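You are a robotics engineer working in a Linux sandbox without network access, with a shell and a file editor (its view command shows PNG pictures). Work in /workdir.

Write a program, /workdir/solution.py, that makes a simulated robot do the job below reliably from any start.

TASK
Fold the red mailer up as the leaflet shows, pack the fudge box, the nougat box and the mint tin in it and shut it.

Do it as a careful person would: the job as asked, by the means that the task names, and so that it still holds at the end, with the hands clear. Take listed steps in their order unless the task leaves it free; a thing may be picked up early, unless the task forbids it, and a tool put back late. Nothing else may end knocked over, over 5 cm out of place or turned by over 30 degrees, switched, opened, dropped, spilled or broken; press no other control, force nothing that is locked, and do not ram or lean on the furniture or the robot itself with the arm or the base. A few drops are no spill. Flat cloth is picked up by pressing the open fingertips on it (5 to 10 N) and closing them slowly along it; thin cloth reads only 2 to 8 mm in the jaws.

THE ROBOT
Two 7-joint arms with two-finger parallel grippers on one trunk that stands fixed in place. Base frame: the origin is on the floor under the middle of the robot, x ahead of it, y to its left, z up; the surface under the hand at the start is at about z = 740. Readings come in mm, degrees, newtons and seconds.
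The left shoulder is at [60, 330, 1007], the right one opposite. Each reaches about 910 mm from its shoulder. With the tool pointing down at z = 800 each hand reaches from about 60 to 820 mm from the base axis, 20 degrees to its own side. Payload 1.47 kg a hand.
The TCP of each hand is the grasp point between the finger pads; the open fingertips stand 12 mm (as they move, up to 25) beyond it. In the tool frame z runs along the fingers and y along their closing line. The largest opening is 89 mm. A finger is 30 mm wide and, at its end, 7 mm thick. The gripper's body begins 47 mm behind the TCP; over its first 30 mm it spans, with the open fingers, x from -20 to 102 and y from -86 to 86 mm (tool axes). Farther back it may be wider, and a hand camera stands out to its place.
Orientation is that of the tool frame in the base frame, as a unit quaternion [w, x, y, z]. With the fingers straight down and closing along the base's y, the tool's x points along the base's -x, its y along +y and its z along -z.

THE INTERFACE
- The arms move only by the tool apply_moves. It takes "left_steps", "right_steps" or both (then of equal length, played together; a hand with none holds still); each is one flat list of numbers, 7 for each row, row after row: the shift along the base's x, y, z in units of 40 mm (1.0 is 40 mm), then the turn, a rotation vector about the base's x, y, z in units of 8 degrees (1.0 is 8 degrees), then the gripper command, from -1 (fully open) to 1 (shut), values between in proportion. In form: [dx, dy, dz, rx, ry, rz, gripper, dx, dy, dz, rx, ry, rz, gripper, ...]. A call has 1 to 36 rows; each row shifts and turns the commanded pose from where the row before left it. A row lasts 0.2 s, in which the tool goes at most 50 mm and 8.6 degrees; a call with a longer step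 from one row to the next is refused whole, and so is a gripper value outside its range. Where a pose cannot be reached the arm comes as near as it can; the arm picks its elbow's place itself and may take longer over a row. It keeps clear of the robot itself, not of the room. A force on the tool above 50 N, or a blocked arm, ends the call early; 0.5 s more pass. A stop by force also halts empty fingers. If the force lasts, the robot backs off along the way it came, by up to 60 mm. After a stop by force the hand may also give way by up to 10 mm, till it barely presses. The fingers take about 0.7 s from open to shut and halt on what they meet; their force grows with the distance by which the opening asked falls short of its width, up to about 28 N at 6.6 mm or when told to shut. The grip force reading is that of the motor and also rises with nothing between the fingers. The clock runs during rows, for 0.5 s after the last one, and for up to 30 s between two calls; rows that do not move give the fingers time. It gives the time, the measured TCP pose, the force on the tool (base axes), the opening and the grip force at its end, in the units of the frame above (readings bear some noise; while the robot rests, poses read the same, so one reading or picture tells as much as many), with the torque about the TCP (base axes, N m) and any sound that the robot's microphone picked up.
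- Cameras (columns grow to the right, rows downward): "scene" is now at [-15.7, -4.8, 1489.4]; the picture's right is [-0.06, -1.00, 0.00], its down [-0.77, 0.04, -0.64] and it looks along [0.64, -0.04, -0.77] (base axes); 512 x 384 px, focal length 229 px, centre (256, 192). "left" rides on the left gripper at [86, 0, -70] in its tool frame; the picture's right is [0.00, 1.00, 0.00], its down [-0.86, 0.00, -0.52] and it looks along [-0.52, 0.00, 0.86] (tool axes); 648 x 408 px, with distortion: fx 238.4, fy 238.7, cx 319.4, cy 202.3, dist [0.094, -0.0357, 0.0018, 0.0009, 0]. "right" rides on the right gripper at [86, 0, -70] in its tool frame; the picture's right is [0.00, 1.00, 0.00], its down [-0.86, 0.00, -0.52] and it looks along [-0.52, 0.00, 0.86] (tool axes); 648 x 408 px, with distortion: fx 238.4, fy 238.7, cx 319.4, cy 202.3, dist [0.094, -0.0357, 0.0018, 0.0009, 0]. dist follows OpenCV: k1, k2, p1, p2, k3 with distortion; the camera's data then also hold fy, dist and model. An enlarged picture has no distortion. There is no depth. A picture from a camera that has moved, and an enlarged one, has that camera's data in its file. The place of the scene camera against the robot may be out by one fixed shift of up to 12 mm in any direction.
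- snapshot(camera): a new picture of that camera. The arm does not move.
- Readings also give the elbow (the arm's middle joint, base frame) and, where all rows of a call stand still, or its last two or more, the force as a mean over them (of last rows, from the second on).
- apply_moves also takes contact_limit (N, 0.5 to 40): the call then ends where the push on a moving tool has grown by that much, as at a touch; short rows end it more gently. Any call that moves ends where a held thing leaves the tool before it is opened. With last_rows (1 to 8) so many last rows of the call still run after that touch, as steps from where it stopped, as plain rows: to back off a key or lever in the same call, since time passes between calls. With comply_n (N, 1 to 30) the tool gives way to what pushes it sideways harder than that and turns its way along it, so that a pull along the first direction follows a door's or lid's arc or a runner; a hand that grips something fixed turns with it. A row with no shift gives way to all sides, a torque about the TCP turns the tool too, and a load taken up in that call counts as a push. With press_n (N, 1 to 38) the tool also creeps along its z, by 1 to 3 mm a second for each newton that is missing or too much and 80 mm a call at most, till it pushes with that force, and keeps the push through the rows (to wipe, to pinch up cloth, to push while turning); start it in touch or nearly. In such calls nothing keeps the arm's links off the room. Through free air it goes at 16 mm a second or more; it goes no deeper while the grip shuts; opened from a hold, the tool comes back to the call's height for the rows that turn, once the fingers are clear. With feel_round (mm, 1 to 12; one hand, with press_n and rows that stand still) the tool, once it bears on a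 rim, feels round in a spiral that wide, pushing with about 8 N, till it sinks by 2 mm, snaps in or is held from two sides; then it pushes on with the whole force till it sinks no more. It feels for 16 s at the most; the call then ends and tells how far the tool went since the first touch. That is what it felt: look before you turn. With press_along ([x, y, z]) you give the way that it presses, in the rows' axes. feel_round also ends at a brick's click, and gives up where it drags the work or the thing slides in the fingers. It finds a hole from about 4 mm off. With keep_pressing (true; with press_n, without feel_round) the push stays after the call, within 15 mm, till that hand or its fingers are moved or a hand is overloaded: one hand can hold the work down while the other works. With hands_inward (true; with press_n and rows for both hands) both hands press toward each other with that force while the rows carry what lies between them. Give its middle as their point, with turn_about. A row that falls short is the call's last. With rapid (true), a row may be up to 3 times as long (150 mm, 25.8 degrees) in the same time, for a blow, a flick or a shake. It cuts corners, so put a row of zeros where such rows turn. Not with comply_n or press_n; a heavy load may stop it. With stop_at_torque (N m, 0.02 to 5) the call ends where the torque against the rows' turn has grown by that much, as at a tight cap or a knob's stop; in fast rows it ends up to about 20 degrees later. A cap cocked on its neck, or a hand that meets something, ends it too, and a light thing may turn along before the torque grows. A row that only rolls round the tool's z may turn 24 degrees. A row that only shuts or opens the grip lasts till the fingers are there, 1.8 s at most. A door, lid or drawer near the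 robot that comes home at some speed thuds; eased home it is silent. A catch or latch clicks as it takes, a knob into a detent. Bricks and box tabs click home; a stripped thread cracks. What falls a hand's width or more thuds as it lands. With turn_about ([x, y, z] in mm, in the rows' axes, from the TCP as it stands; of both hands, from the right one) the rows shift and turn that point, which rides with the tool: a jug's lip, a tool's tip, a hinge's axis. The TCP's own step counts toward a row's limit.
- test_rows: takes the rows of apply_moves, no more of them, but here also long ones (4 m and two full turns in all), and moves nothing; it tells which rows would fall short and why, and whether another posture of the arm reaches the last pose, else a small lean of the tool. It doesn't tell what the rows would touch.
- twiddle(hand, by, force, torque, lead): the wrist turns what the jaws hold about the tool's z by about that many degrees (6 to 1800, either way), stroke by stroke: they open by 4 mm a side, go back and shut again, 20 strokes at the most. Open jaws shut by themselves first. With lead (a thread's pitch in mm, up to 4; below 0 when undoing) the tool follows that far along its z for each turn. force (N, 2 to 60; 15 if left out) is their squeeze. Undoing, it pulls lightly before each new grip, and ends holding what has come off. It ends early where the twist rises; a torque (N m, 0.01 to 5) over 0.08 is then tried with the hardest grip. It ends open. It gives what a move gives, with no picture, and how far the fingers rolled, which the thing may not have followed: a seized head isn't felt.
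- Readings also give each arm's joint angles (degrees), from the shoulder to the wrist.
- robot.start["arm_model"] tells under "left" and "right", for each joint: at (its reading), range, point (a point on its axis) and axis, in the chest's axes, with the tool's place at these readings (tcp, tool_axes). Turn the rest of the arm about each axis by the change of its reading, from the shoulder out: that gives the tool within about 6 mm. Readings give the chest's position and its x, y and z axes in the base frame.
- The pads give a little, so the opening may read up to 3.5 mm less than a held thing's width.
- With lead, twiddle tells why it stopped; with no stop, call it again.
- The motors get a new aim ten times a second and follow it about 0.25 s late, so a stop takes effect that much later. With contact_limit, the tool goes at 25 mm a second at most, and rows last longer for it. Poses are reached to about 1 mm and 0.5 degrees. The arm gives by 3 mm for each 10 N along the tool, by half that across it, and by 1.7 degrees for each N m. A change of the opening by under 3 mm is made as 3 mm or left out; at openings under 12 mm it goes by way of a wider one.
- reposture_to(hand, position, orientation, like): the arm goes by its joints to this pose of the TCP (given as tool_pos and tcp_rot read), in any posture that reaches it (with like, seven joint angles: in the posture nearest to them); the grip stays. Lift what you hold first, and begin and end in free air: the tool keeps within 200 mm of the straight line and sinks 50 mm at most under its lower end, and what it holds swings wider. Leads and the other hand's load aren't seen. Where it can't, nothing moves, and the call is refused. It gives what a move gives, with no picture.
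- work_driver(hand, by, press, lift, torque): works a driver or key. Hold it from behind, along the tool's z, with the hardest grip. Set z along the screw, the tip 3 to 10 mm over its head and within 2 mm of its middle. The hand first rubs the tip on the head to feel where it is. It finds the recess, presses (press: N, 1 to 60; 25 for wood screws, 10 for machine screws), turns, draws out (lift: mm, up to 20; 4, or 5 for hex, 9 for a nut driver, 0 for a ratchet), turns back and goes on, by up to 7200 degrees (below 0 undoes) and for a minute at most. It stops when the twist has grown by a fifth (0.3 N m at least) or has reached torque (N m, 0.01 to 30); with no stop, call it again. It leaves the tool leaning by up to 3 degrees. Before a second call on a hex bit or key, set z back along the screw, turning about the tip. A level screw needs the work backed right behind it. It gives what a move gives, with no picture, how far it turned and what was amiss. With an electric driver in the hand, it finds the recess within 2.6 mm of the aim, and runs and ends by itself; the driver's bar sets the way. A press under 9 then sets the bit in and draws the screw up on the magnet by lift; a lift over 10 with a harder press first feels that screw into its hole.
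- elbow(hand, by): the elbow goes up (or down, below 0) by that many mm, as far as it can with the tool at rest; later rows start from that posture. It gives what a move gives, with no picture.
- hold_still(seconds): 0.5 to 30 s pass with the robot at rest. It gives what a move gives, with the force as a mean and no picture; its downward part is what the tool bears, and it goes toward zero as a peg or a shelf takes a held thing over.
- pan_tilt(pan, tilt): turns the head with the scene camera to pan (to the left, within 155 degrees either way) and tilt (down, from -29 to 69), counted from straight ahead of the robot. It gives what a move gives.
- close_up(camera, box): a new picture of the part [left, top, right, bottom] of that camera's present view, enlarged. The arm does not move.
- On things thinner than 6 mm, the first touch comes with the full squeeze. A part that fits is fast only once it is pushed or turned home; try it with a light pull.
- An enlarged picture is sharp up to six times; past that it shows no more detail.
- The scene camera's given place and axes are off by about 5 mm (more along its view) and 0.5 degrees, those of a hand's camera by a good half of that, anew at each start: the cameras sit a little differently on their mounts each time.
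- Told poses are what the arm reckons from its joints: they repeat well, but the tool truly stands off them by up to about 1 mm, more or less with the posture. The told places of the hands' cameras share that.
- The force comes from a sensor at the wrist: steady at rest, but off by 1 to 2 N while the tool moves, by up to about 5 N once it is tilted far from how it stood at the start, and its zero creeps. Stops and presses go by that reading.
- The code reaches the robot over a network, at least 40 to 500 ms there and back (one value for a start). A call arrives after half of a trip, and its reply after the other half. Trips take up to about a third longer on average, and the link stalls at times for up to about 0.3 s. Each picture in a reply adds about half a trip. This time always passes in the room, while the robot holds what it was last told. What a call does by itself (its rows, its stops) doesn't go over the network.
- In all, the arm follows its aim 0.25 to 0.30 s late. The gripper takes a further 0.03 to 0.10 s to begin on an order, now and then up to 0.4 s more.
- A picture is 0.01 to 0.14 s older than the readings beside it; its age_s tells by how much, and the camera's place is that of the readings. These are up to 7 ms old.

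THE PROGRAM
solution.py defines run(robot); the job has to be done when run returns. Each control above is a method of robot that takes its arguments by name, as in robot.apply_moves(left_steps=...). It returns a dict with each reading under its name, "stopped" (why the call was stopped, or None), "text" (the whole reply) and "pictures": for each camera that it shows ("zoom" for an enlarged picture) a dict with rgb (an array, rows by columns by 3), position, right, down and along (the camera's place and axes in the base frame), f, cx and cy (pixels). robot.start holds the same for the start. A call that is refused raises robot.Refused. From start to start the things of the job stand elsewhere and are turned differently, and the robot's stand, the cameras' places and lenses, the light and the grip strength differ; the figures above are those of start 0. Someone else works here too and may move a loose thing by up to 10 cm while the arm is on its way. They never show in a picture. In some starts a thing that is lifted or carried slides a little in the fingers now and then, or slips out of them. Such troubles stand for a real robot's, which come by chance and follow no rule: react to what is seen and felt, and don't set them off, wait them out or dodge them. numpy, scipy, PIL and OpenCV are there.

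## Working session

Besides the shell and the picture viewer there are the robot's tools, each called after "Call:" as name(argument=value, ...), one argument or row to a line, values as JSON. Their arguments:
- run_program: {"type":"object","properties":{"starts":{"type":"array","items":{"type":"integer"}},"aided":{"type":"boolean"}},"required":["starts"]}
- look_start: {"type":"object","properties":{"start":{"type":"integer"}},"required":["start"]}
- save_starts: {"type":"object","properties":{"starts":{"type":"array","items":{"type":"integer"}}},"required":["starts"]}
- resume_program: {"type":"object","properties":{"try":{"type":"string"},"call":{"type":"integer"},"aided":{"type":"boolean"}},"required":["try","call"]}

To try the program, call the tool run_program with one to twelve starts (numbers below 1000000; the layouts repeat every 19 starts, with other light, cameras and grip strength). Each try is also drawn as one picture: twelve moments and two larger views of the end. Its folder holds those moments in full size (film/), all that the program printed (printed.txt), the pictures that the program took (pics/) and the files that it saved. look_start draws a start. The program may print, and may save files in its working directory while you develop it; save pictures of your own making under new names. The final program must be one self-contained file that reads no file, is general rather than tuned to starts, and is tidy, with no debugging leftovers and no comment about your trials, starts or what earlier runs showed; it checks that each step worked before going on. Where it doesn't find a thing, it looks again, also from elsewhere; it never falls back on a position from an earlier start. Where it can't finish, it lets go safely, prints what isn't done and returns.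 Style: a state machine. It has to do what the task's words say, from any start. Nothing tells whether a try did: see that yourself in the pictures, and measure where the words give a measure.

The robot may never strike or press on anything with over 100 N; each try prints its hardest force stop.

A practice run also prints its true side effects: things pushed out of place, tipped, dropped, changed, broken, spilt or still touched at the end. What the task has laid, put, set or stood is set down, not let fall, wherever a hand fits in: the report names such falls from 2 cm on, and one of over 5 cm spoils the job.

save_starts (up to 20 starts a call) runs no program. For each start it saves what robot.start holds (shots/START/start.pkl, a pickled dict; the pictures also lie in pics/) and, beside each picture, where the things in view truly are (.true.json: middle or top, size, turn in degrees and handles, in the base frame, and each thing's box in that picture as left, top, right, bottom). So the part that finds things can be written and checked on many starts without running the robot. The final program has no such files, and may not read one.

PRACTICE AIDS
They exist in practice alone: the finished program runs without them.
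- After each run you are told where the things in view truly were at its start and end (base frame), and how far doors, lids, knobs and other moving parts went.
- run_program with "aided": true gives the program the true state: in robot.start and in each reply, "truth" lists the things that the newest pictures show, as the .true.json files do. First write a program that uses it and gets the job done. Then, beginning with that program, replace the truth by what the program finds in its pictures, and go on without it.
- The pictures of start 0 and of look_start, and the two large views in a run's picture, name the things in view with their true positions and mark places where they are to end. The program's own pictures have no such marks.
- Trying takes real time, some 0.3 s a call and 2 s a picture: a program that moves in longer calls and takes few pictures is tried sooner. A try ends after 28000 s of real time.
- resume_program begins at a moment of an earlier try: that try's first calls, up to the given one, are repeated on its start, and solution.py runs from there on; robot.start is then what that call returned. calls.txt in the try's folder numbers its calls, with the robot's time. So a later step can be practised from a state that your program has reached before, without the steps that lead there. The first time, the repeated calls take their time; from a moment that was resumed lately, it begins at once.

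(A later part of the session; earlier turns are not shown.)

```bash
cd /workdir && cat src/vision.py
```

```text
# ---------------------------------------------------------------- shapes

CARD = 2.5
HALF_X, HALF_Y, WALL, LID, FLAP = 46.5, 88.0, 58.0, 89.5, 53.0


def band(near, far, half):
    return [(-half, near), (half, near), (half, far), (-half, far)]


def across(half_outline):
    """An outline from its left half."""
    return half_outline + [(x, -y) for x, y in reversed(half_outline)]


def arc(x, y, radius, start, end):
    return [(x + radius * cos(a), y + radius * sin(a)) for a in np.linspace(start, end, 6)]


def blank_panels():
    """name: (parent, a point of its crease, the way it lies from there, outline), in the flat blank's frame:
    origin under the floor's middle, X toward the lid, Y to the left."""
    ear = [(49.5, 85), (102, 85), (102, 102), (87, 127.5), (49.5, 127.5)]
    wing = [(188.5, 77), (172, 126), (144, 126), (133, 119), (123, 110), (115, 99), (110, 88), (107, 77)]
    panels = {
        "floor": (None, (0, 0), (1, 0), band(-HALF_Y, HALF_Y, HALF_X)),
        "front wall": ("floor", (-HALF_X, 0), (-1, 0),
                       across([(-HALF_X, 85.3), (-104.5, 85.3)] + arc(-104.5, 0, 10, 90, 15))),
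        "back wall": ("floor", (HALF_X, 0), (1, 0), across([(HALF_X, 85.3), (104.5, 85.3)])),
        "lid": ("back wall", (104.5, 0), (1, 0), across([(104.5, 77.5), (194, 77.5)])),
        "flap": ("lid", (194, 0), (1, 0), across([(194, 72.5)] + arc(226, 51.5, 21, 90, 0))),
    }
    for side, sign in (("left", 1), ("right", -1)):
        for name, parent, crease, outline in (
                ("front ear", "front wall", 85, [(-x, y) for x, y in ear]),
                ("back ear", "back wall", 85, ear),
                ("outer wall", "floor", HALF_Y, band(HALF_Y, 146.5, 48)),
                ("wall top", side + " outer wall", 146.5, band(146.5, 153, 44)),
                ("inner wall", side + " wall top", 153, [(-44, 153), (44, 153), (41, 209.5), (-41, 209.5)]),
                ("wing", "lid", 77, wing)):
            panels[f"{side} {name}"] = (parent, (0, sign * crease), (0, sign), [(x, sign * y) for x, y in outline])
    return panels


PANELS = blank_panels()


def placed(state):
    return Frame((state["x"], state["y"], state["z"]), rot("z", state["yaw"]))


def anticlockwise(outline):
    outline = np.array(outline, float)
    return outline if cv2.contourArea(outline.astype(np.float32), True) > 0 else outline[::-1]


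def mailer_faces(state):
    """Both faces of each panel, with the creases at the state's angles, in the base frame."""
    frames, faces = {None: placed(state)}, []
    for name, (parent, crease, (x, y), outline) in PANELS.items():
        frames[name] = frames[parent].turned((y, -x, 0), state.get(name, 0.0), (*crease, CARD / 2))
        flat = np.pad(anticlockwise(outline), ((0, 0), (0, 1)))
        faces += [frames[name].out(flat + (0, 0, CARD)), frames[name].out(flat[::-1])]
    return faces


def block_faces(size, frame):
    """The faces of a block that stands on the frame's origin."""
    foot = np.pad(np.array(band(-size[1] / 2, size[1] / 2, size[0] / 2)), ((0, 0), (0, 1)))
    top = foot + (0, 0, size[2])
    sides = [np.array([foot[k - 1], foot[k], top[k], top[k - 1]]) for k in range(4)]
    return [frame.out(face) for face in [top, foot[::-1]] + sides]


# ---------------------------------------------------------------- seeing

# A tint weighs red, green and blue so that the sum is positive on that colour alone.
RED, GREEN, BLUE = (1.0, -2.45, 0.8), (-0.7, 1.0, -0.42), (-0.3, -0.6, 1.0)
MOUNT = ("shift right", "shift down", "shift along", "turn right", "turn down", "turn along")


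class View:
    def __init__(self, camera, picture):
        self.camera = camera
        self.rgb = cv2.GaussianBlur(np.asarray(picture["rgb"], np.float32) + 3, (0, 0), 0.7)
        self.position = np.array(picture["position"], float)
        self.axes = np.array([picture["right"], picture["down"], picture["along"]], float).T
        self.focal = np.array([picture["f"], picture.get("fy", picture["f"])], float)
        self.centre = np.array([picture["cx"], picture["cy"]], float) - 0.5
        self.distortion = picture.get("dist", np.zeros(5))

    def project(self, points, state):
        """Pixels of base-frame points, with the camera set on its mount as the state has it."""
        mount = np.array([state.get((self.camera, name), 0.0) for name in MOUNT])
        axes = self.axes @ Rotation.from_rotvec(np.radians(mount[3:])).as_matrix()
        local = (points - self.position - self.axes @ mount[:3]) @ axes
        depth = np.maximum(local[..., 2], 1.0)
        x, y = local[..., 0] / depth, local[..., 1] / depth
        k1, k2, p1, p2, k3 = self.distortion
        r2 = np.minimum(x * x + y * y, 2.8)
        radial = 1 + r2 * (k1 + r2 * (k2 + r2 * k3))
        bent = [x * radial + 2 * p1 * x * y + p2 * (r2 + 2 * x * x), y * radial + 2 * p2 * x * y + p1 * (r2 + 2 * y * y)]
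        return np.clip(np.stack(bent, -1) * self.focal + self.centre, -5000, 5000)

    def level(self, tint):
        return self.rgb @ np.array(tint, np.float32)


def sample(image, pixels):
    """The image at a table of pixels; NaN outside it."""
    pixels = pixels.astype(np.float32)
    return cv2.remap(image.astype(np.float32), pixels[..., 0], pixels[..., 1], cv2.INTER_LINEAR,
                     borderMode=cv2.BORDER_CONSTANT, borderValue=(np.nan,) * 3)


def rim_weights(faces, spacing=5.0):
    """Points round the faces as a mix of their corners, and each point's face."""
    total, rows, owners, first = sum(map(len, faces)), [], [], 0
    for index, face in enumerate(faces):
        for k in range(len(face)):
            count = max(1, round(np.linalg.norm(face[k] - face[k - 1]) / spacing))
            part = (np.arange(count) + 0.5) / count
            mix = np.zeros((count, total))
            mix[:, first + (k - 1) % len(face)], mix[:, first + k] = 1 - part, part
            rows.append(mix)
            owners += [index] * count
        first += len(face)
    return np.vstack(rows), np.array(owners)


def covering(view, pixels, owners):
    """1 where the faces with these rim pixels lie in the picture."""
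    covered = np.zeros(view.rgb.shape[:2], np.float32)
    for index in np.unique(owners):
        cv2.fillPoly(covered, [np.round(pixels[owners == index] * 8).astype(np.int32)], 1, shift=3)
    return covered


def outline(view, state, faces, mix, owners):
    """Which rim points lie on the shape's outline in this view: their indices, pixels and outward normals."""
    corners = np.vstack(faces)
    pixels = view.project(mix @ corners, state)
    starts = np.cumsum([0] + [len(face) for face in faces])
    edges = np.vstack([np.roll(face, -1, 0) - face for face in faces])
    leaving = np.argmax((mix > 0) & (mix[:, np.concatenate(
        [np.roll(np.arange(a, b), -1) for a, b in zip(starts, starts[1:])])] > 0), 1)
    tangent = view.project(mix @ corners + 0.01 * edges[leaving], state) - pixels
    normals = tangent[:, ::-1] * (-1, 1) / (np.linalg.norm(tangent, axis=1, keepdims=True) + 1e-9)
    facing = np.array([cv2.contourArea(pixels[owners == k].astype(np.float32), True) < 0 for k in range(len(faces))])[owners]
    beyond = sample(covering(view, pixels, owners), pixels[:, None] + normals[:, None] * np.array([[2.0], [3.5]]))
    chosen = np.flatnonzero(facing & (beyond.max(1) < 0.3))
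    return chosen, pixels[chosen], normals[chosen]


def edge_offsets(view, tint, pixels, normals, reach):
    """How far along each normal the tint ends; NaN where it doesn't within reach."""
    steps = np.arange(-reach - 2.5, reach + 2.6, 0.5)
    line = pixels[:, None] + normals[:, None] * steps[:, None]
    level = sample(view.level(tint), line)
    drop = np.nan_to_num(level[:, 4:-6] - level[:, 6:-4])
    where = steps[5:-5]
    ends = (level[:, 1:-9] > 0) & (level[:, 9:-1] < 0)
    best = np.argmax(np.where(ends, drop / (1 + (where / reach) ** 2), -1), 1)
    rows = np.arange(len(pixels))
    before, peak, after = (drop[rows, np.clip(best + k, 0, len(where) - 1)] for k in (-1, 0, 1))
    fine = np.clip(0.25 * (after - before) / np.maximum(2 * peak - before - after, 1e-6), -0.5, 0.5)
    return np.where(ends[rows, best] & (peak > 0), where[best] + fine, np.nan)


def fit(views, shape, tint, guess, spread, reaches=(14, 10, 7, 5, 3, 3)):
    """Fit shape(state) to the outline of the tinted area. Only the entries in `spread` change.

    Returns the state and the share of its outline that the pictures confirm.
    """
    names, widths = list(spread), np.array(list(spread.values()), float)
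    mix, owners = rim_weights(shape(guess))

    def state_at(values):
        return {**guess, **{name: guess.get(name, 0.0) + change for name, change in zip(names, values * widths)}}

    values, share = np.zeros(len(names)), 0.0
    for reach in reaches:
        state = state_at(values)
        faces, matches, total = shape(state), [], 0
        for view in views:
            chosen, pixels, normals = outline(view, state, faces, mix, owners)
            if len(chosen):
                offsets = edge_offsets(view, tint, pixels, normals, reach)
                found = np.isfinite(offsets)
                total += len(chosen)
                matches.append((view, mix[chosen[found]], normals[found],
                                (pixels * normals).sum(1)[found] + offsets[found]))
        if sum(len(match[1]) for match in matches) < 12:
            return guess, 0.0

        def misses(at):
            trial = state_at(at)
            corners = np.vstack(shape(trial))
            return np.concatenate([(view.project(rows @ corners, trial) * normals).sum(1) - target
                                   for view, rows, normals, target in matches])

        miss = misses(values)
        slopes = np.array([misses(values + 0.01 * unit) - miss for unit in np.eye(len(names))]).T / 0.01
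        step = np.zeros(len(names))
        for _ in range(6):
            weights = 0.5 / (1 + ((miss + slopes @ step) / (0.3 * reach)) ** 2) ** 2
            step = -np.linalg.solve(slopes.T @ (slopes * weights[:, None]) + np.eye(len(names)),
                                    slopes.T @ (weights * miss) + values)
        values = values + step
        share = np.sum(np.abs(miss + slopes @ step) < 1.5) / total
    return state_at(values), share


def scan(views, fields, state, inside, rims, reach, step, yaws):
    """Slide points (in the state's frame) over the fields, round the state's place.

    Returns the state where the mean inside most exceeds that along every rim, and by how much. A rim is
    given at several heights, and its lowest reading counts.
    """
    shifts = np.stack(np.meshgrid(*(np.arange(-r, r + 1, step) for r in reach), [0.0]), -1).reshape(-1, 1, 3)
    best = (-np.inf, state)
    for yaw in yaws:
        def mean(layers, merge):
            seen = [sample(field, view.project(places + shifts, state)) for view, field in zip(views, fields)
                    for places in placed({**state, "yaw": yaw}).out(layers)]
            return np.nan_to_num(merge.reduce(seen)).mean(1)

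        scores = mean([inside], np.fmax) - np.max([mean(rim, np.fmin) for rim in rims] or [0], 0)
        k = int(np.argmax(scores))
        if scores[k] > best[0]:
            best = (scores[k], {**state, "x": state["x"] + shifts[k, 0, 0], "y": state["y"] + shifts[k, 0, 1], "yaw": yaw})
    return best[1], best[0]


def search_mailer(views, state, reach, turn):
    """Where the mailer, folded as in the state, lies wholly on red."""
    faces = mailer_faces({**state, "x": 0, "y": 0, "z": 0, "yaw": 0})[::2]
    mix, owners = rim_weights(faces, 40.0)
    points = 0.8 * mix @ np.vstack(faces) + 0.2 * np.array([faces[k].mean(0) for k in owners])
    fields = [cv2.GaussianBlur((view.level(RED) > 0).astype(np.float32), (0, 0), 1) for view in views]
    state, _ = scan(views, fields, state, points, [], reach, 14, state["yaw"] + np.arange(-turn, turn + 1, 8))
    return scan(views, fields, state, points, [], (16, 16), 4, state["yaw"] + np.arange(-8, 9, 2))


def bent(crease, angle):
    """A state's entries for a crease at that angle. A side lies flat, hangs open half rolled, or is shut."""
    if "outer wall" not in crease:
        return {crease: angle}
    upper = 0.0 if angle < 18 else 55.0 if angle < 76 else 90.0
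    return {crease: angle, crease.replace("outer wall", "wall top"): upper, crease.replace("outer", "inner"): upper}


def likeliest_bend(views, state, crease, angles):
    """The state with that crease at the angle at which the mailer's shape best covers the red in the pictures."""
    costs, reds = [], [view.level(RED) > 0 for view in views]
    for angle in angles:
        faces, cost = mailer_faces({**state, **bent(crease, angle)}), 0.0
        mix, owners = rim_weights(faces, 15.0)
        for view, red in zip(views, reds):
            covered = covering(view, view.project(mix @ np.vstack(faces), state), owners)
            cost += 0.5 * np.sum(covered[~red]) - np.sum(covered[red])
        costs.append(cost + 2.5 * abs(angle - state[crease]))
    return {**state, **bent(crease, float(angles[int(np.argmin(costs))]))}


class Item:
    """A thing to pack; its tint is None if it is cream, which is merely paler than the wood."""

    def __init__(self, name, size, tint, slot):
        self.name, self.size, self.tint, self.slot = name, size, tint, slot
        self.state = None
        length, width, height = size
        self.inside = np.array([(x, y, height) for x in np.linspace(-1, 1, 5) * (length / 2 - 5)
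                                for y in np.linspace(-1, 1, 3) * (width / 2 - 5)])
        steps = np.linspace(-0.4, 0.4, 4)
        self.rims = [[[(sign * (length / 2 + 8), k * width, z) for k in steps] for z in (0, height)] for sign in (1, -1)]
        self.rims += [[[(k * length, sign * (width / 2 + 8), z) for k in steps] for z in (0, height)] for sign in (1, -1)]

    def field(self, view):
        """About 1 higher on this item's colour than on what may surround it."""
        if self.tint:
            return np.clip(0.5 + 25 * view.level(self.tint) / view.rgb.sum(2), 0, 1)
        paleness = np.log(view.rgb[..., 2] / view.rgb[..., 0])
        other = (view.level(GREEN) > 0) | (paleness > -0.15) | (view.rgb.sum(2) < 150)
        other = cv2.dilate(other.astype(np.uint8), np.ones((3, 3))) > 0
        wood = np.median(paleness[~other & (paleness < -0.45) & (view.level(RED) < 0)])
        return np.where(other, 0, np.clip(paleness - wood, -0.1, 0.25) / 0.25)

    def search(self, views, around, reach):
        """Find the item within `reach` of the state `around`, which also gives the height that it stands at."""
        found = [match for view in views if (match := self.match(view, around, reach))]
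        if found:
            self.state = max(found, key=lambda match: match[0])[1]
        return bool(found)

    def match(self, view, around, reach):
        """Try the likeliest places in turn, till one has the item's outline. Returns its merit and state, or None.

        Sides that lie in the shade may look like wood, so the outline of the top alone will do too.
        """
        field = cv2.GaussianBlur(self.field(view), (0, 0), 1)
        untried = field.copy()
        for _ in range(4):
            start, _ = scan([view], [untried], around, self.inside, self.rims, reach, 7, np.arange(-90, 90, 12))
            start, score = scan([view], [field], start, self.inside, self.rims, (8, 8), 2, start["yaw"] + np.arange(-9, 10, 3))
            if score < 0.25:
                break
            state, share = self.fit_faces(view, start, 6)
            if share > (0.3 if self.tint else 0.5) or self.fit_faces(view, start, 1)[1] > 0.6:
                return min(score, 0.8) * share, state
            top = view.project(block_faces(self.size, placed(start))[0], start)
            cv2.fillPoly(untried, [np.round(top).astype(np.int32)], 0)
        return None

    def fit_faces(self, view, state, count):
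        """Fit so many of the item's faces, the top first, by the tint that tells it from what surrounds it."""
        def colour(points):
            seen = sample(view.rgb, view.project(placed(state).out(points), state)[None])[0]
            middle = np.nanmedian(seen / np.linalg.norm(seen, axis=1, keepdims=True), 0)
            return middle / np.linalg.norm(middle)

        tint = colour(self.inside) - colour(np.reshape(self.rims, (-1, 3)))
        return fit([view], lambda at: block_faces(self.size, placed(at))[:count], tint, state,
                   {"x": 4, "y": 4, "yaw": 6}, (6, 4, 3, 3))
```

```bash
cd /workdir && sed -n 1,420p src/job.py
```

```text
# ---------------------------------------------------------------- poses on the mailer, for the left hand

FINGER = np.array([(0, 0, 0), (0, 4, 0), (0, 13, -8.5)])  # a fingertip's outline, from its pad's edge
LOOK = Pose((-40, 190, 170), tool(-90, 0, 62), 80)
SURVEY = [Pose((30, 200, 210), tool(-90, 0, 60), OPEN), Pose((30, 170, 220), tool(-160), OPEN),
          Pose((80, 150, 220), tool(-25, 0, 10), OPEN)]
OVER_ITEM = tool(-180, -8)
HOLD_DOWN = Pose((0, 84, 61), tool(-90, 0, 86), 70, (-15, 0, 0))
# The lid's way down: how far it gapes, how far the flap is folded, and the fingers' distances from their crease.
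LEADING = [(65, 108, 32, 24), (46, 113, 32, 28), (35, 114, 32, 32), (25, 110, 28, 30), (18, 105, 21, 28)]
# A side's way over: the angles of its two upper creases, the inner finger's distance from the second, and the
# outer finger's Y. Pushing near the creases first bends the wall's top, which later draws the tab into its slot.
BENDING = [(8, 7, 42, None), (20, 15, 30, None), (35, 25, 20, 104), (50, 30, 14, 104)]
ROLLING = [(70, 30, 9, 97), (90, 32, 7, 92), (90, 40, 42, 92), (88, 67, 46, 92), (80, 88, 43, 92), (75, 107, 39, 95)]
LEAN = 32.0  # of the hand that holds the front wall, to leave the other hand room
INSET = 72.0  # of the floor's middle from the table's edge, so that the front wall overhangs


def on_front_wall(angle, along, normal=0.0, y=0.0):
    """A point `along` the front wall from its crease and `normal` off its middle plane, inward."""
    return np.array([-HALF_X - along * cos(angle) + normal * sin(angle), y,
                     CARD / 2 + along * sin(angle) + normal * cos(angle)])


def on_back_wall(angle, along, normal=0.0, y=0.0):
    return on_front_wall(angle, along, normal, y) * (-1, 1, 1)


def under_front_wall(angle):
    """One finger's pad under the front wall's rim."""
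    lean = np.interp(angle, (0, 90, 135), (35, 38, 45))
    overlap = np.interp(angle, (0, 55), (14, 11))
    axes = tool(-90, -lean)
    if angle < 90 - lean:
        return Pose(on_front_wall(angle, WALL, -CARD / 2, 30) + overlap * axes[:, 2], axes, 28, (0, 14, 0))
    return Pose(on_front_wall(angle, WALL - overlap, -CARD / 2, 30), axes, 28, (0, 14, 0))


def handle(angle, lean, opening=0.0):
    """The grip on the front wall, with the wall at that angle and the wrist leaning out."""
    return Pose(on_front_wall(angle, 27, 0, 40), tool(-90, angle - 90, lean), opening)


def behind_flap(angle, along=176.0):
    """Shut fingers behind the flap, or nearer the floor, with the back wall, lid and flap in line at that angle."""
    swing = np.interp(angle, (70, 146), (0, -32))  # keeps the wrist away from the shoulder
    return Pose(on_back_wall(angle, along, -9, 52), rot("z", swing) @ tool(-90, 0, 65), 0)


def behind_back_wall(angle, y=66.0):
    """Shut fingers behind the back wall; farther out they keep higher, over whatever lies on the table."""
    return Pose(on_back_wall(angle, 40, -CARD / 2, y) + (0, 0, 0.4 * (y - 66)), tool(-90, 0, 68), 0, (0, 13, 0))


def behind_ear(back, wall, angle, radius=30.0):
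    """A fingertip's upper corner behind an ear that is folded to that angle; the lower corner clears the side."""
    x, y, _ = on_front_wall(wall, 30, radius * sin(angle), 85 + radius * cos(angle))
    if back:
        return Pose((-x, y, 34), rot("z", np.interp(angle, (20, 100), (0, 25))) @ tool(-90, 0, 55), 0, (15, 0, 0))
    return Pose((x, y, 31), tool(-90, 0, 45), 0, (15, 0, 0))


def against_side(point, normal, lean, opening):
    """The inner finger touching the side's outer face at that point."""
    axes, profile = tool(-180, 0, lean), FINGER * (1, -1, 1)
    return Pose(point, axes, opening, profile[np.argmin(profile @ axes.T @ normal)] - (0, opening / 2, 0))


def raising_side(angle):
    """Shut fingers under the side, which is straight and raised to that angle."""
    along, normal = np.array([0, cos(angle), sin(angle)]), np.array([0, sin(angle), -cos(angle)])
    lean = np.interp(angle, (20, 70), (38, 18))
    crease = np.array([np.interp(angle, (20, 60), (-26, -16)), HALF_Y, CARD / 2]) + normal * CARD / 2
    if angle < 90 - lean:
        return Pose(crease + 121.5 * along, tool(-180, 0, lean), 0, (0, -13, -16))
    return against_side(crease + 108 * along, normal, lean, 0)


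def rolling_side(top, inner, reach, backing):
    """The inner finger `reach` along the inner wall, with the two creases at these angles. The outer finger backs
    the outer wall at Y = `backing`, or else the fingers are shut."""
    angle = top + inner
    along, normal = np.array([0, -sin(angle), cos(angle)]), np.array([0, cos(angle), sin(angle)])
    crease = np.array([-16, HALF_Y - 6.5 * sin(top), 59.75 + 6.5 * cos(top)])
    point = crease + reach * along + normal * CARD / 2
    lean = np.interp(angle, (110, 150, 170, 180), (18, 0, 0, -5))
    return against_side(point, normal, lean, (backing - point[1]) / cos(lean) if backing else 0)


def swinging(part, angle, opening=None):
    """The front finger on a wing or the flap, folded to that angle; in the lid's frame.

    Unless the opening is given, the rear finger keeps behind the lid and backs it at the last. On a wing the finger
    starts near the tip and slides inward, which turns the mailer least.
    """
    crease, outward, lean, ahead, aside = {"wing": ((0, 77, 52), (0, 1, 0), 88, 34, 44 if angle < 90 else 32),
                                           "flap": ((0, -10, LID), (0, 0, 1), 0, 40, 34)}[part]
    axes, outward, forward = tool(-90, 0, lean), np.array(outward, float), np.array([-1.0, 0, 0])
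    normal = outward * sin(angle) - forward * cos(angle)
    point = crease + aside * cos(angle) * outward + ahead * sin(angle) * forward + normal * CARD / 2
    if opening is None:
        opening = ahead + 14.0 if angle < 100 else np.interp(angle, (100, 130), (14, 2)) - point[0]
    profile = FINGER if opening else np.vstack([FINGER, FINGER * (1, -1, 1)])
    return Pose(point, axes, opening, profile[np.argmin(profile @ axes.T @ normal)] + (0, opening / 2, 0))


def gripping_wing(angle, opening=0.0):
    """The grip on a wing that is folded to that angle; in the lid's frame."""
    swing = rot("z", angle)
    return Pose((0, 77, 50) + swing @ (0, 20, 0), swing @ tool(-90, 0, 45), opening)


def at_flap(wall, gape, flap, along, normal=CARD / 2):
    """A point `along` the flap from its crease, or back along the lid if negative; the lid gapes by that angle."""
    slope = gape - flap if along > 0 else gape
    return (on_back_wall(wall, WALL, 0, -10) + LID * np.array([-cos(gape), 0, sin(gape)])
            + along * np.array([-cos(slope), 0, sin(slope)]) + normal * np.array([sin(slope), 0, cos(slope)]))


def astride(front, rear):
    """The two fingertips at these points."""
    x, _, z = rear - front
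    return Pose((front + rear) / 2, tool(-90, -np.degrees(np.arctan2(z, x))), np.hypot(x, z))


def on_lid(gape):
    """The rear fingertip on the lid, the other one well in front of the mailer."""
    return Pose(at_flap(90, gape, 0, -28), tool(-90, -20), 72, (0, -36, 0))


# ---------------------------------------------------------------- the job

class Job:
    """Each state is a method that does one step, checks it and names the next state."""

    def __init__(self, robot):
        self.robot = robot
        self.state = "survey"
        self.arms = Arms(robot)
        self.left, self.right = self.arms.hands
        self.mailer = {"x": 550.0, "y": 0.0, "z": 740.0, "yaw": 0.0}  # with its creases and the cameras' mounts
        self.items = [Item("fudge box", (74, 40, 20), None, -1), Item("nougat box", (76, 36, 19), BLUE, 1),
                      Item("mint tin", (60, 40, 18), GREEN, 0)]
        self.packed = []  # for each packed item, the Y of its side that faces the mailer's middle
        self.views = []
        self.bench = None  # where the mailer is worked on
        self.holder = self.held_at = None  # the hand on the front wall, and the mailer's frame when it took hold
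        self.lean = self.rest_angle = 0.0  # of that hand, and of the wall when it is let go
        self.load = None  # the hand that carries an item, its grip, and the frames that the item has passed

    def run(self):
        visits = Counter()
        while self.state != "done" and visits[self.state] < (12 if self.state == "pack" else 4):
            visits[self.state] += 1
            try:
                self.state = getattr(self, self.state)()
            except (Trouble, self.robot.Refused) as trouble:
                print(f"{self.state.replace('_', ' ')}: {trouble}")
                if not self.clear_hands():
                    break
        if self.state == "done":
            print("The mailer is folded, packed and shut.")
        else:
            self.clear_hands()
            print(f"Not done: {self.state.replace('_', ' ')} and all that follows. The mailer is not shut.")

    # -- moving

    @property
    def box(self):
        return placed(self.mailer)

    def near_and_far(self):
        """The hand on the side where the mailer is worked on, and the other one."""
        return self.arms.hands[::1 if self.bench.origin[1] > 0 else -1]

    def go(self, hand, path, frame=None, **options):
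        return self.arms.move(frame or self.box, {hand: path}, **options)

    def both(self, pose, frame, **options):
        self.arms.move(frame, dict.fromkeys(self.arms.hands, pose), **options)

    def press(self, hand, pose, by, frame=None):
        """Press down at the pose, aiming `by` past it."""
        self.go(hand, pose.moved((0, 0, 10)), frame, step=15)
        before = self.arms.read(hand, "ft_force")[2]
        self.go(hand, pose.moved(by), frame, step=3.5)
        if self.arms.read(hand, "ft_force")[2] - before < 4:
            raise Trouble("the fingers met nothing to press on")

    def hold_down(self, hand):
        self.go(hand, HOLD_DOWN.moved((0, 60, 12)), step=20)
        self.press(hand, HOLD_DOWN, (0, 0, -10))

    def stop_holding_down(self, hand):
        self.go(hand, [HOLD_DOWN.moved((0, 0, 8)), HOLD_DOWN.moved((0, 70, 15))], step=10)

    def take_hold(self, hand, lean=LEAN):
        """Grip the front wall and set it upright."""
        if self.holder is not hand:
            self.let_go()
            self.look("front wall")
            grip = handle(self.mailer["front wall"], lean, 36)
            self.go(hand, [grip.moved(draw=110), grip.moved(draw=60)])
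            self.go(hand, grip, step=15)
            self.holder, self.held_at, self.lean = hand, self.box, lean
            if not 1 < self.arms.grip(hand, 0) < 6:
                raise Trouble("the front wall is not in the jaws")
            self.rest_angle, self.mailer["front wall"] = self.mailer["front wall"], 90.0
            self.go(hand, handle(90, lean), turn=4)

    def let_go(self):
        if self.holder:
            hand, self.holder = self.holder, None
            self.go(hand, handle(self.rest_angle, self.lean), self.held_at, turn=4)
            self.arms.grip(hand, 36)
            self.go(hand, handle(self.rest_angle, self.lean, 36).moved(draw=70), self.held_at, step=15)
            self.mailer["front wall"] = self.rest_angle

    def clear_hands(self):
        """Let go of everything and draw back. Returns whether that worked."""
        try:
            if self.load:
                self.put_back()
            for hand in sorted(self.arms.hands, key=lambda hand: hand is self.holder):
                if hand is self.holder:
                    self.let_go()
                elif hand.position[2] < self.mailer["z"] + 160:
                    self.arms.grip(hand, min(OPEN, max(hand.opening, self.arms.read(hand, "opening")) + 16))
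                    self.arms.shift(hand, -75 * hand.axes[:, 2] + (0, 0, 10))
                self.arms.shift(hand, (0, 0, max(0.0, self.mailer["z"] + 240 - hand.position[2])))
        except (Trouble, self.robot.Refused) as trouble:
            print(f"drawing back: {trouble}")
            return False
        return True

    # -- looking

    def snap(self, camera):
        return View(camera, self.robot.snapshot(camera=camera)["pictures"][camera])

    def look(self, *creases, twice=False):
        """Measure where the mailer is and how those creases stand, with the cameras of the free hands.

        Looking twice adds a view from farther back, which shows what the first one sees edge-on.
        """
        free = [hand for hand in self.arms.hands if hand is not self.holder]
        over = Frame(np.maximum(self.box.origin, (445, -np.inf, 0)), self.bench.axes)
        for pose, reach, turn, enough in ((LOOK, 126, 32, 0.6), (LOOK.moved((0, 20, 90)), 266, 64, 0.52)):
            self.views = []
            for place in [pose.moved((100, 10, 0))] * twice + [pose]:
                self.arms.move(over, dict.fromkeys(free, place))
                for hand in free:
                    self.arms.settle(hand, over, place)
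                self.views += [self.snap(hand.name) for hand in free]
            state, share = self.locate(creases, reach, turn)
            if share >= enough:
                self.mailer = state
                return
        raise Trouble("the mailer doesn't look as it should")

    def has_moved(self, hand):
        """Whether that hand's camera finds the mailer elsewhere, although the other hand hides part of it."""
        self.views = [self.snap(hand.name)]
        state, share = self.locate((), 126, 16)
        moved = share > 0.5 and np.linalg.norm(placed(state).origin - self.box.origin) > 6
        if moved:
            self.mailer = state
        return moved

    def locate(self, creases, reach, turn):
        """Measure the mailer where it was, or else within that reach and turn of there."""
        results = [self.measure(self.mailer, creases)]
        if results[0][1] < 0.6:
            results.append(self.measure(search_mailer(self.views, self.mailer, (reach, reach), turn)[0], creases))
        return max(results, key=lambda result: result[1])

    def measure(self, guess, creases):
        spread = {"x": 8, "y": 8, "yaw": 3, **dict.fromkeys(creases, 10)}
        state, _ = fit(self.views, mailer_faces, RED, guess, spread, (14, 10, 7))
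        state.update({crease: guess.get(crease, 0.0) for crease in creases})
        for crease in creases:
            state = likeliest_bend(self.views, state, crease, state[crease] + np.arange(-96, 49, 8))
        return fit(self.views, mailer_faces, RED, state, spread, (10, 7, 5, 3, 3))

    def expect(self, crease, low, high):
        if not low <= self.mailer[crease] <= high:
            raise Trouble(f"the {crease} stands at {self.mailer[crease]:.0f} degrees")

    # -- states: getting ready

    def survey(self):
        """Find the blank and the items, and calibrate the hands' cameras on the blank."""
        whole = {**self.mailer, "x": 550.0, "y": 0.0, "yaw": 0.0}
        for pan in (0, 30, -30):
            self.robot.pan_tilt(pan=pan, tilt=50)
            rough, score = search_mailer([self.snap(name) for name in ("scene", "left", "right")], whole, (300, 400), 88)
            if score > 0.8:
                break
        else:
            raise Trouble("the mailer is not to be seen")
        over = Frame((np.clip(rough["x"], 445, 530), np.clip(rough["y"], -100, 100), rough["z"]))
        for hand in sorted(self.arms.hands, key=lambda hand: hand.side * (rough["y"] - hand.position[1]), reverse=True):
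            self.arms.unwind(hand, over, SURVEY[0])
        views = []
        for pose in SURVEY:
            self.both(pose, over)
            views += [self.snap(hand.name) for hand in self.arms.hands]
        mounts = {(hand.name, name): 3.0 if "shift" in name else 0.4 for hand in self.arms.hands for name in MOUNT}
        state, share = fit(views, mailer_faces, RED, search_mailer(views[:4], rough, (112, 112), 24)[0],
                           {"x": 8, "y": 8, "z": 3, "yaw": 3, **mounts}, (14, 10, 7, 5, 3, 3, 2))
        if share < 0.7:
            raise Trouble("the pictures of the blank don't agree")
        self.mailer = state
        for item in self.items:
            item.search(views[2:4], {**state, "x": state["x"] + 40}, (170, 450))
        return "find_edge"

    def find_edge(self):
        """Feel for the table's front edge, and choose a place on it with room on both sides."""
        over = placed({**self.mailer, "y": 0, "yaw": 0})
        left, right = (over.out(hand.flip @ self.feel_edge(hand, over)) for hand in self.arms.hands)
        yaw = np.degrees(np.arctan2(right[0] - left[0], left[1] - right[1]))
        edge = Frame(((left[0] + right[0]) / 2, 0, self.mailer["z"]), rot("z", yaw))
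        here = self.mailer["y"]
        sides = [y for item in self.items if item.state for y in block_faces(item.size, placed(item.state))[0][:, 1]]
        least = max([y for y in sides if y < here], default=here - 258) + 258
        most = min([y for y in sides if y > here], default=here + 258) - 258
        self.bench = Frame(edge.out((INSET, np.clip(0, least, most) if least < most else (least + most) / 2, 0)), edge.axes)
        return "align"

    def feel_edge(self, hand, frame):
        self.go(self.arms.other(hand), LOOK.moved((50, 0, 0)), frame)
        for x in (-190, -230, -270):
            above = Pose((x, 100, 25), tool(-90), 0)
            self.go(hand, [above.moved((0, 0, 60)), above.moved((0, 0, -15))], frame)
            if not self.go(hand, above.moved((0, 0, -39)), frame, step=3, touch=4):
                touched = self.go(hand, above.moved((110, 0, -39)), frame, step=1.5, touch=4)
                tip = self.arms.tip(hand, frame)
                self.go(hand, [Pose(tip + (-10, 0, z), above.axes, 0) for z in (0, 100)], frame)
                if touched:
                    return tip + (14, 0, 0)
                break
        raise Trouble("the table's edge is not to be felt")

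    def align(self):
        """Slide the flat blank to the bench, with a hand on each side wall."""
        press = Pose((0, 112, CARD), tool(0), 0)
        for _ in range(5):
            self.look()
            box = self.box
            shift, turn = self.bench.origin - box.origin, self.bench.yaw - box.yaw
            if np.all(np.abs(shift @ self.bench.axes) < (3.5, 8, 5)) and abs(turn) < 1.5:
                return "raise_front_wall"
            goal = Frame(box.origin + 1.1 * shift * (1, 1, 0), rot("z", box.yaw + 1.1 * turn))
            self.both(press.moved((0, 0, 70)), box)
            self.both(press.moved((0, 0, 8)), box)
            self.both(press.moved((0, 0, -4)), box, step=3)
            self.both(press.moved((0, 0, -4)), goal, step=8, turn=2.5)
            self.both(press.moved((0, 0, 40)), goal, step=10)
            self.mailer.update(x=self.bench.origin[0], y=self.bench.origin[1], yaw=self.bench.yaw)
        raise Trouble("the blank doesn't stay at the table's edge")

    # -- states: folding

    def raise_front_wall(self):
        holder, lifter = self.near_and_far()
        self.look("front wall")
        first = max(0.0, self.mailer["front wall"] - 8)
        if first == 0 and np.linalg.norm(self.bench.into(self.box.origin)[:2]) > 12:
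            return "align"
        hold, start = Pose((17, -5, CARD), tool(-90, 25, 35), 0, (-15, -4, 0)), under_front_wall(first)
        above = Pose((-100, 50, 130), tool(-90), start.opening)
        self.arms.move(self.box, {holder: [hold.moved((0, 80, 110)), hold.moved((0, 0, 20))],
                                  lifter: [above, start.moved((-20, 0, 30))]})
        self.press(holder, hold, (-4, 0, -9))
        self.go(lifter, [start.moved((-20, 0, 0)), start.moved((-4, 0, 0))], step=8)
        self.go(lifter, [under_front_wall(a) for a in (10, 20, 35, 55, 75, 95, 115, 128, 138) if a > first], step=5)
        self.arms.wait(8)
        self.go(lifter, [under_front_wall(a) for a in (120, 100, 80, 65)] + [under_front_wall(65).moved(draw=50)], step=10)
        self.go(holder, hold.moved((0, 0, 30)), step=10)
        self.arms.move(self.box, {holder: hold.moved((0, 80, 110)), lifter: above})
        self.mailer["front wall"] = 79.0
        self.look("front wall")
        self.expect("front wall", 66, 100)
        return "raise_back_wall"

    def raise_back_wall(self):
        lifter, holder = self.near_and_far()
        self.look("front wall", "back wall")
        first = max(9.0, self.mailer["back wall"] - 8)
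        start = behind_flap(first)
        if first > 9:
            self.go(lifter, [start.moved((0, 110, 30)), start.moved((0, 60, 0)), start], step=15)
        else:
            self.tip_onto(holder, lifter, start)
        floor = Pose((-2, 10, CARD), tool(-90, 0, 15), 0, (-15, 0, 0))
        side = Pose((0, 170, CARD), tool(-90, 0, 35), 50, (-15, 0, 0))
        if first < 30:
            self.go(holder, floor.moved((0, 25, 75)))
            self.press(holder, floor, (0, 0, -6))
            self.go(lifter, [behind_flap(a) for a in [*np.arange(first + 6, 81, 5), *range(75, 34, -5)]], step=16)
            self.go(holder, [floor.moved((0, 5, 20)), floor.moved((0, 80, 40))])
        self.press(holder, side, (0, -3, -7))
        self.go(lifter, [behind_flap(a) for a in np.linspace(max(first, 35), 134, 21)], step=16)
        self.go(lifter, behind_flap(130, 100), step=8)
        self.press(lifter, behind_flap(128, 62), (-6.5, 0, -26))
        self.arms.wait(10)
        self.go(lifter, [behind_flap(124, 62), behind_flap(124, 176)], step=10)
        self.go(lifter, [behind_flap(a) for a in range(120, 69, -5)] + [behind_flap(70).moved((0, 110, 0))], step=16)
        self.go(holder, side.moved((0, 0, 40)), step=10)
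        self.mailer.update({"back wall": 87.0, "left back ear": -13.0, "right back ear": -13.0})
        self.look("front wall", "back wall", "lid")
        self.expect("back wall", 76, 105)
        return "make_room"

    def tip_onto(self, holder, lifter, peg):
        """Rock the blank over the table's edge, so that the flap lifts and the other hand gets under it."""
        self.take_hold(holder, 0)
```

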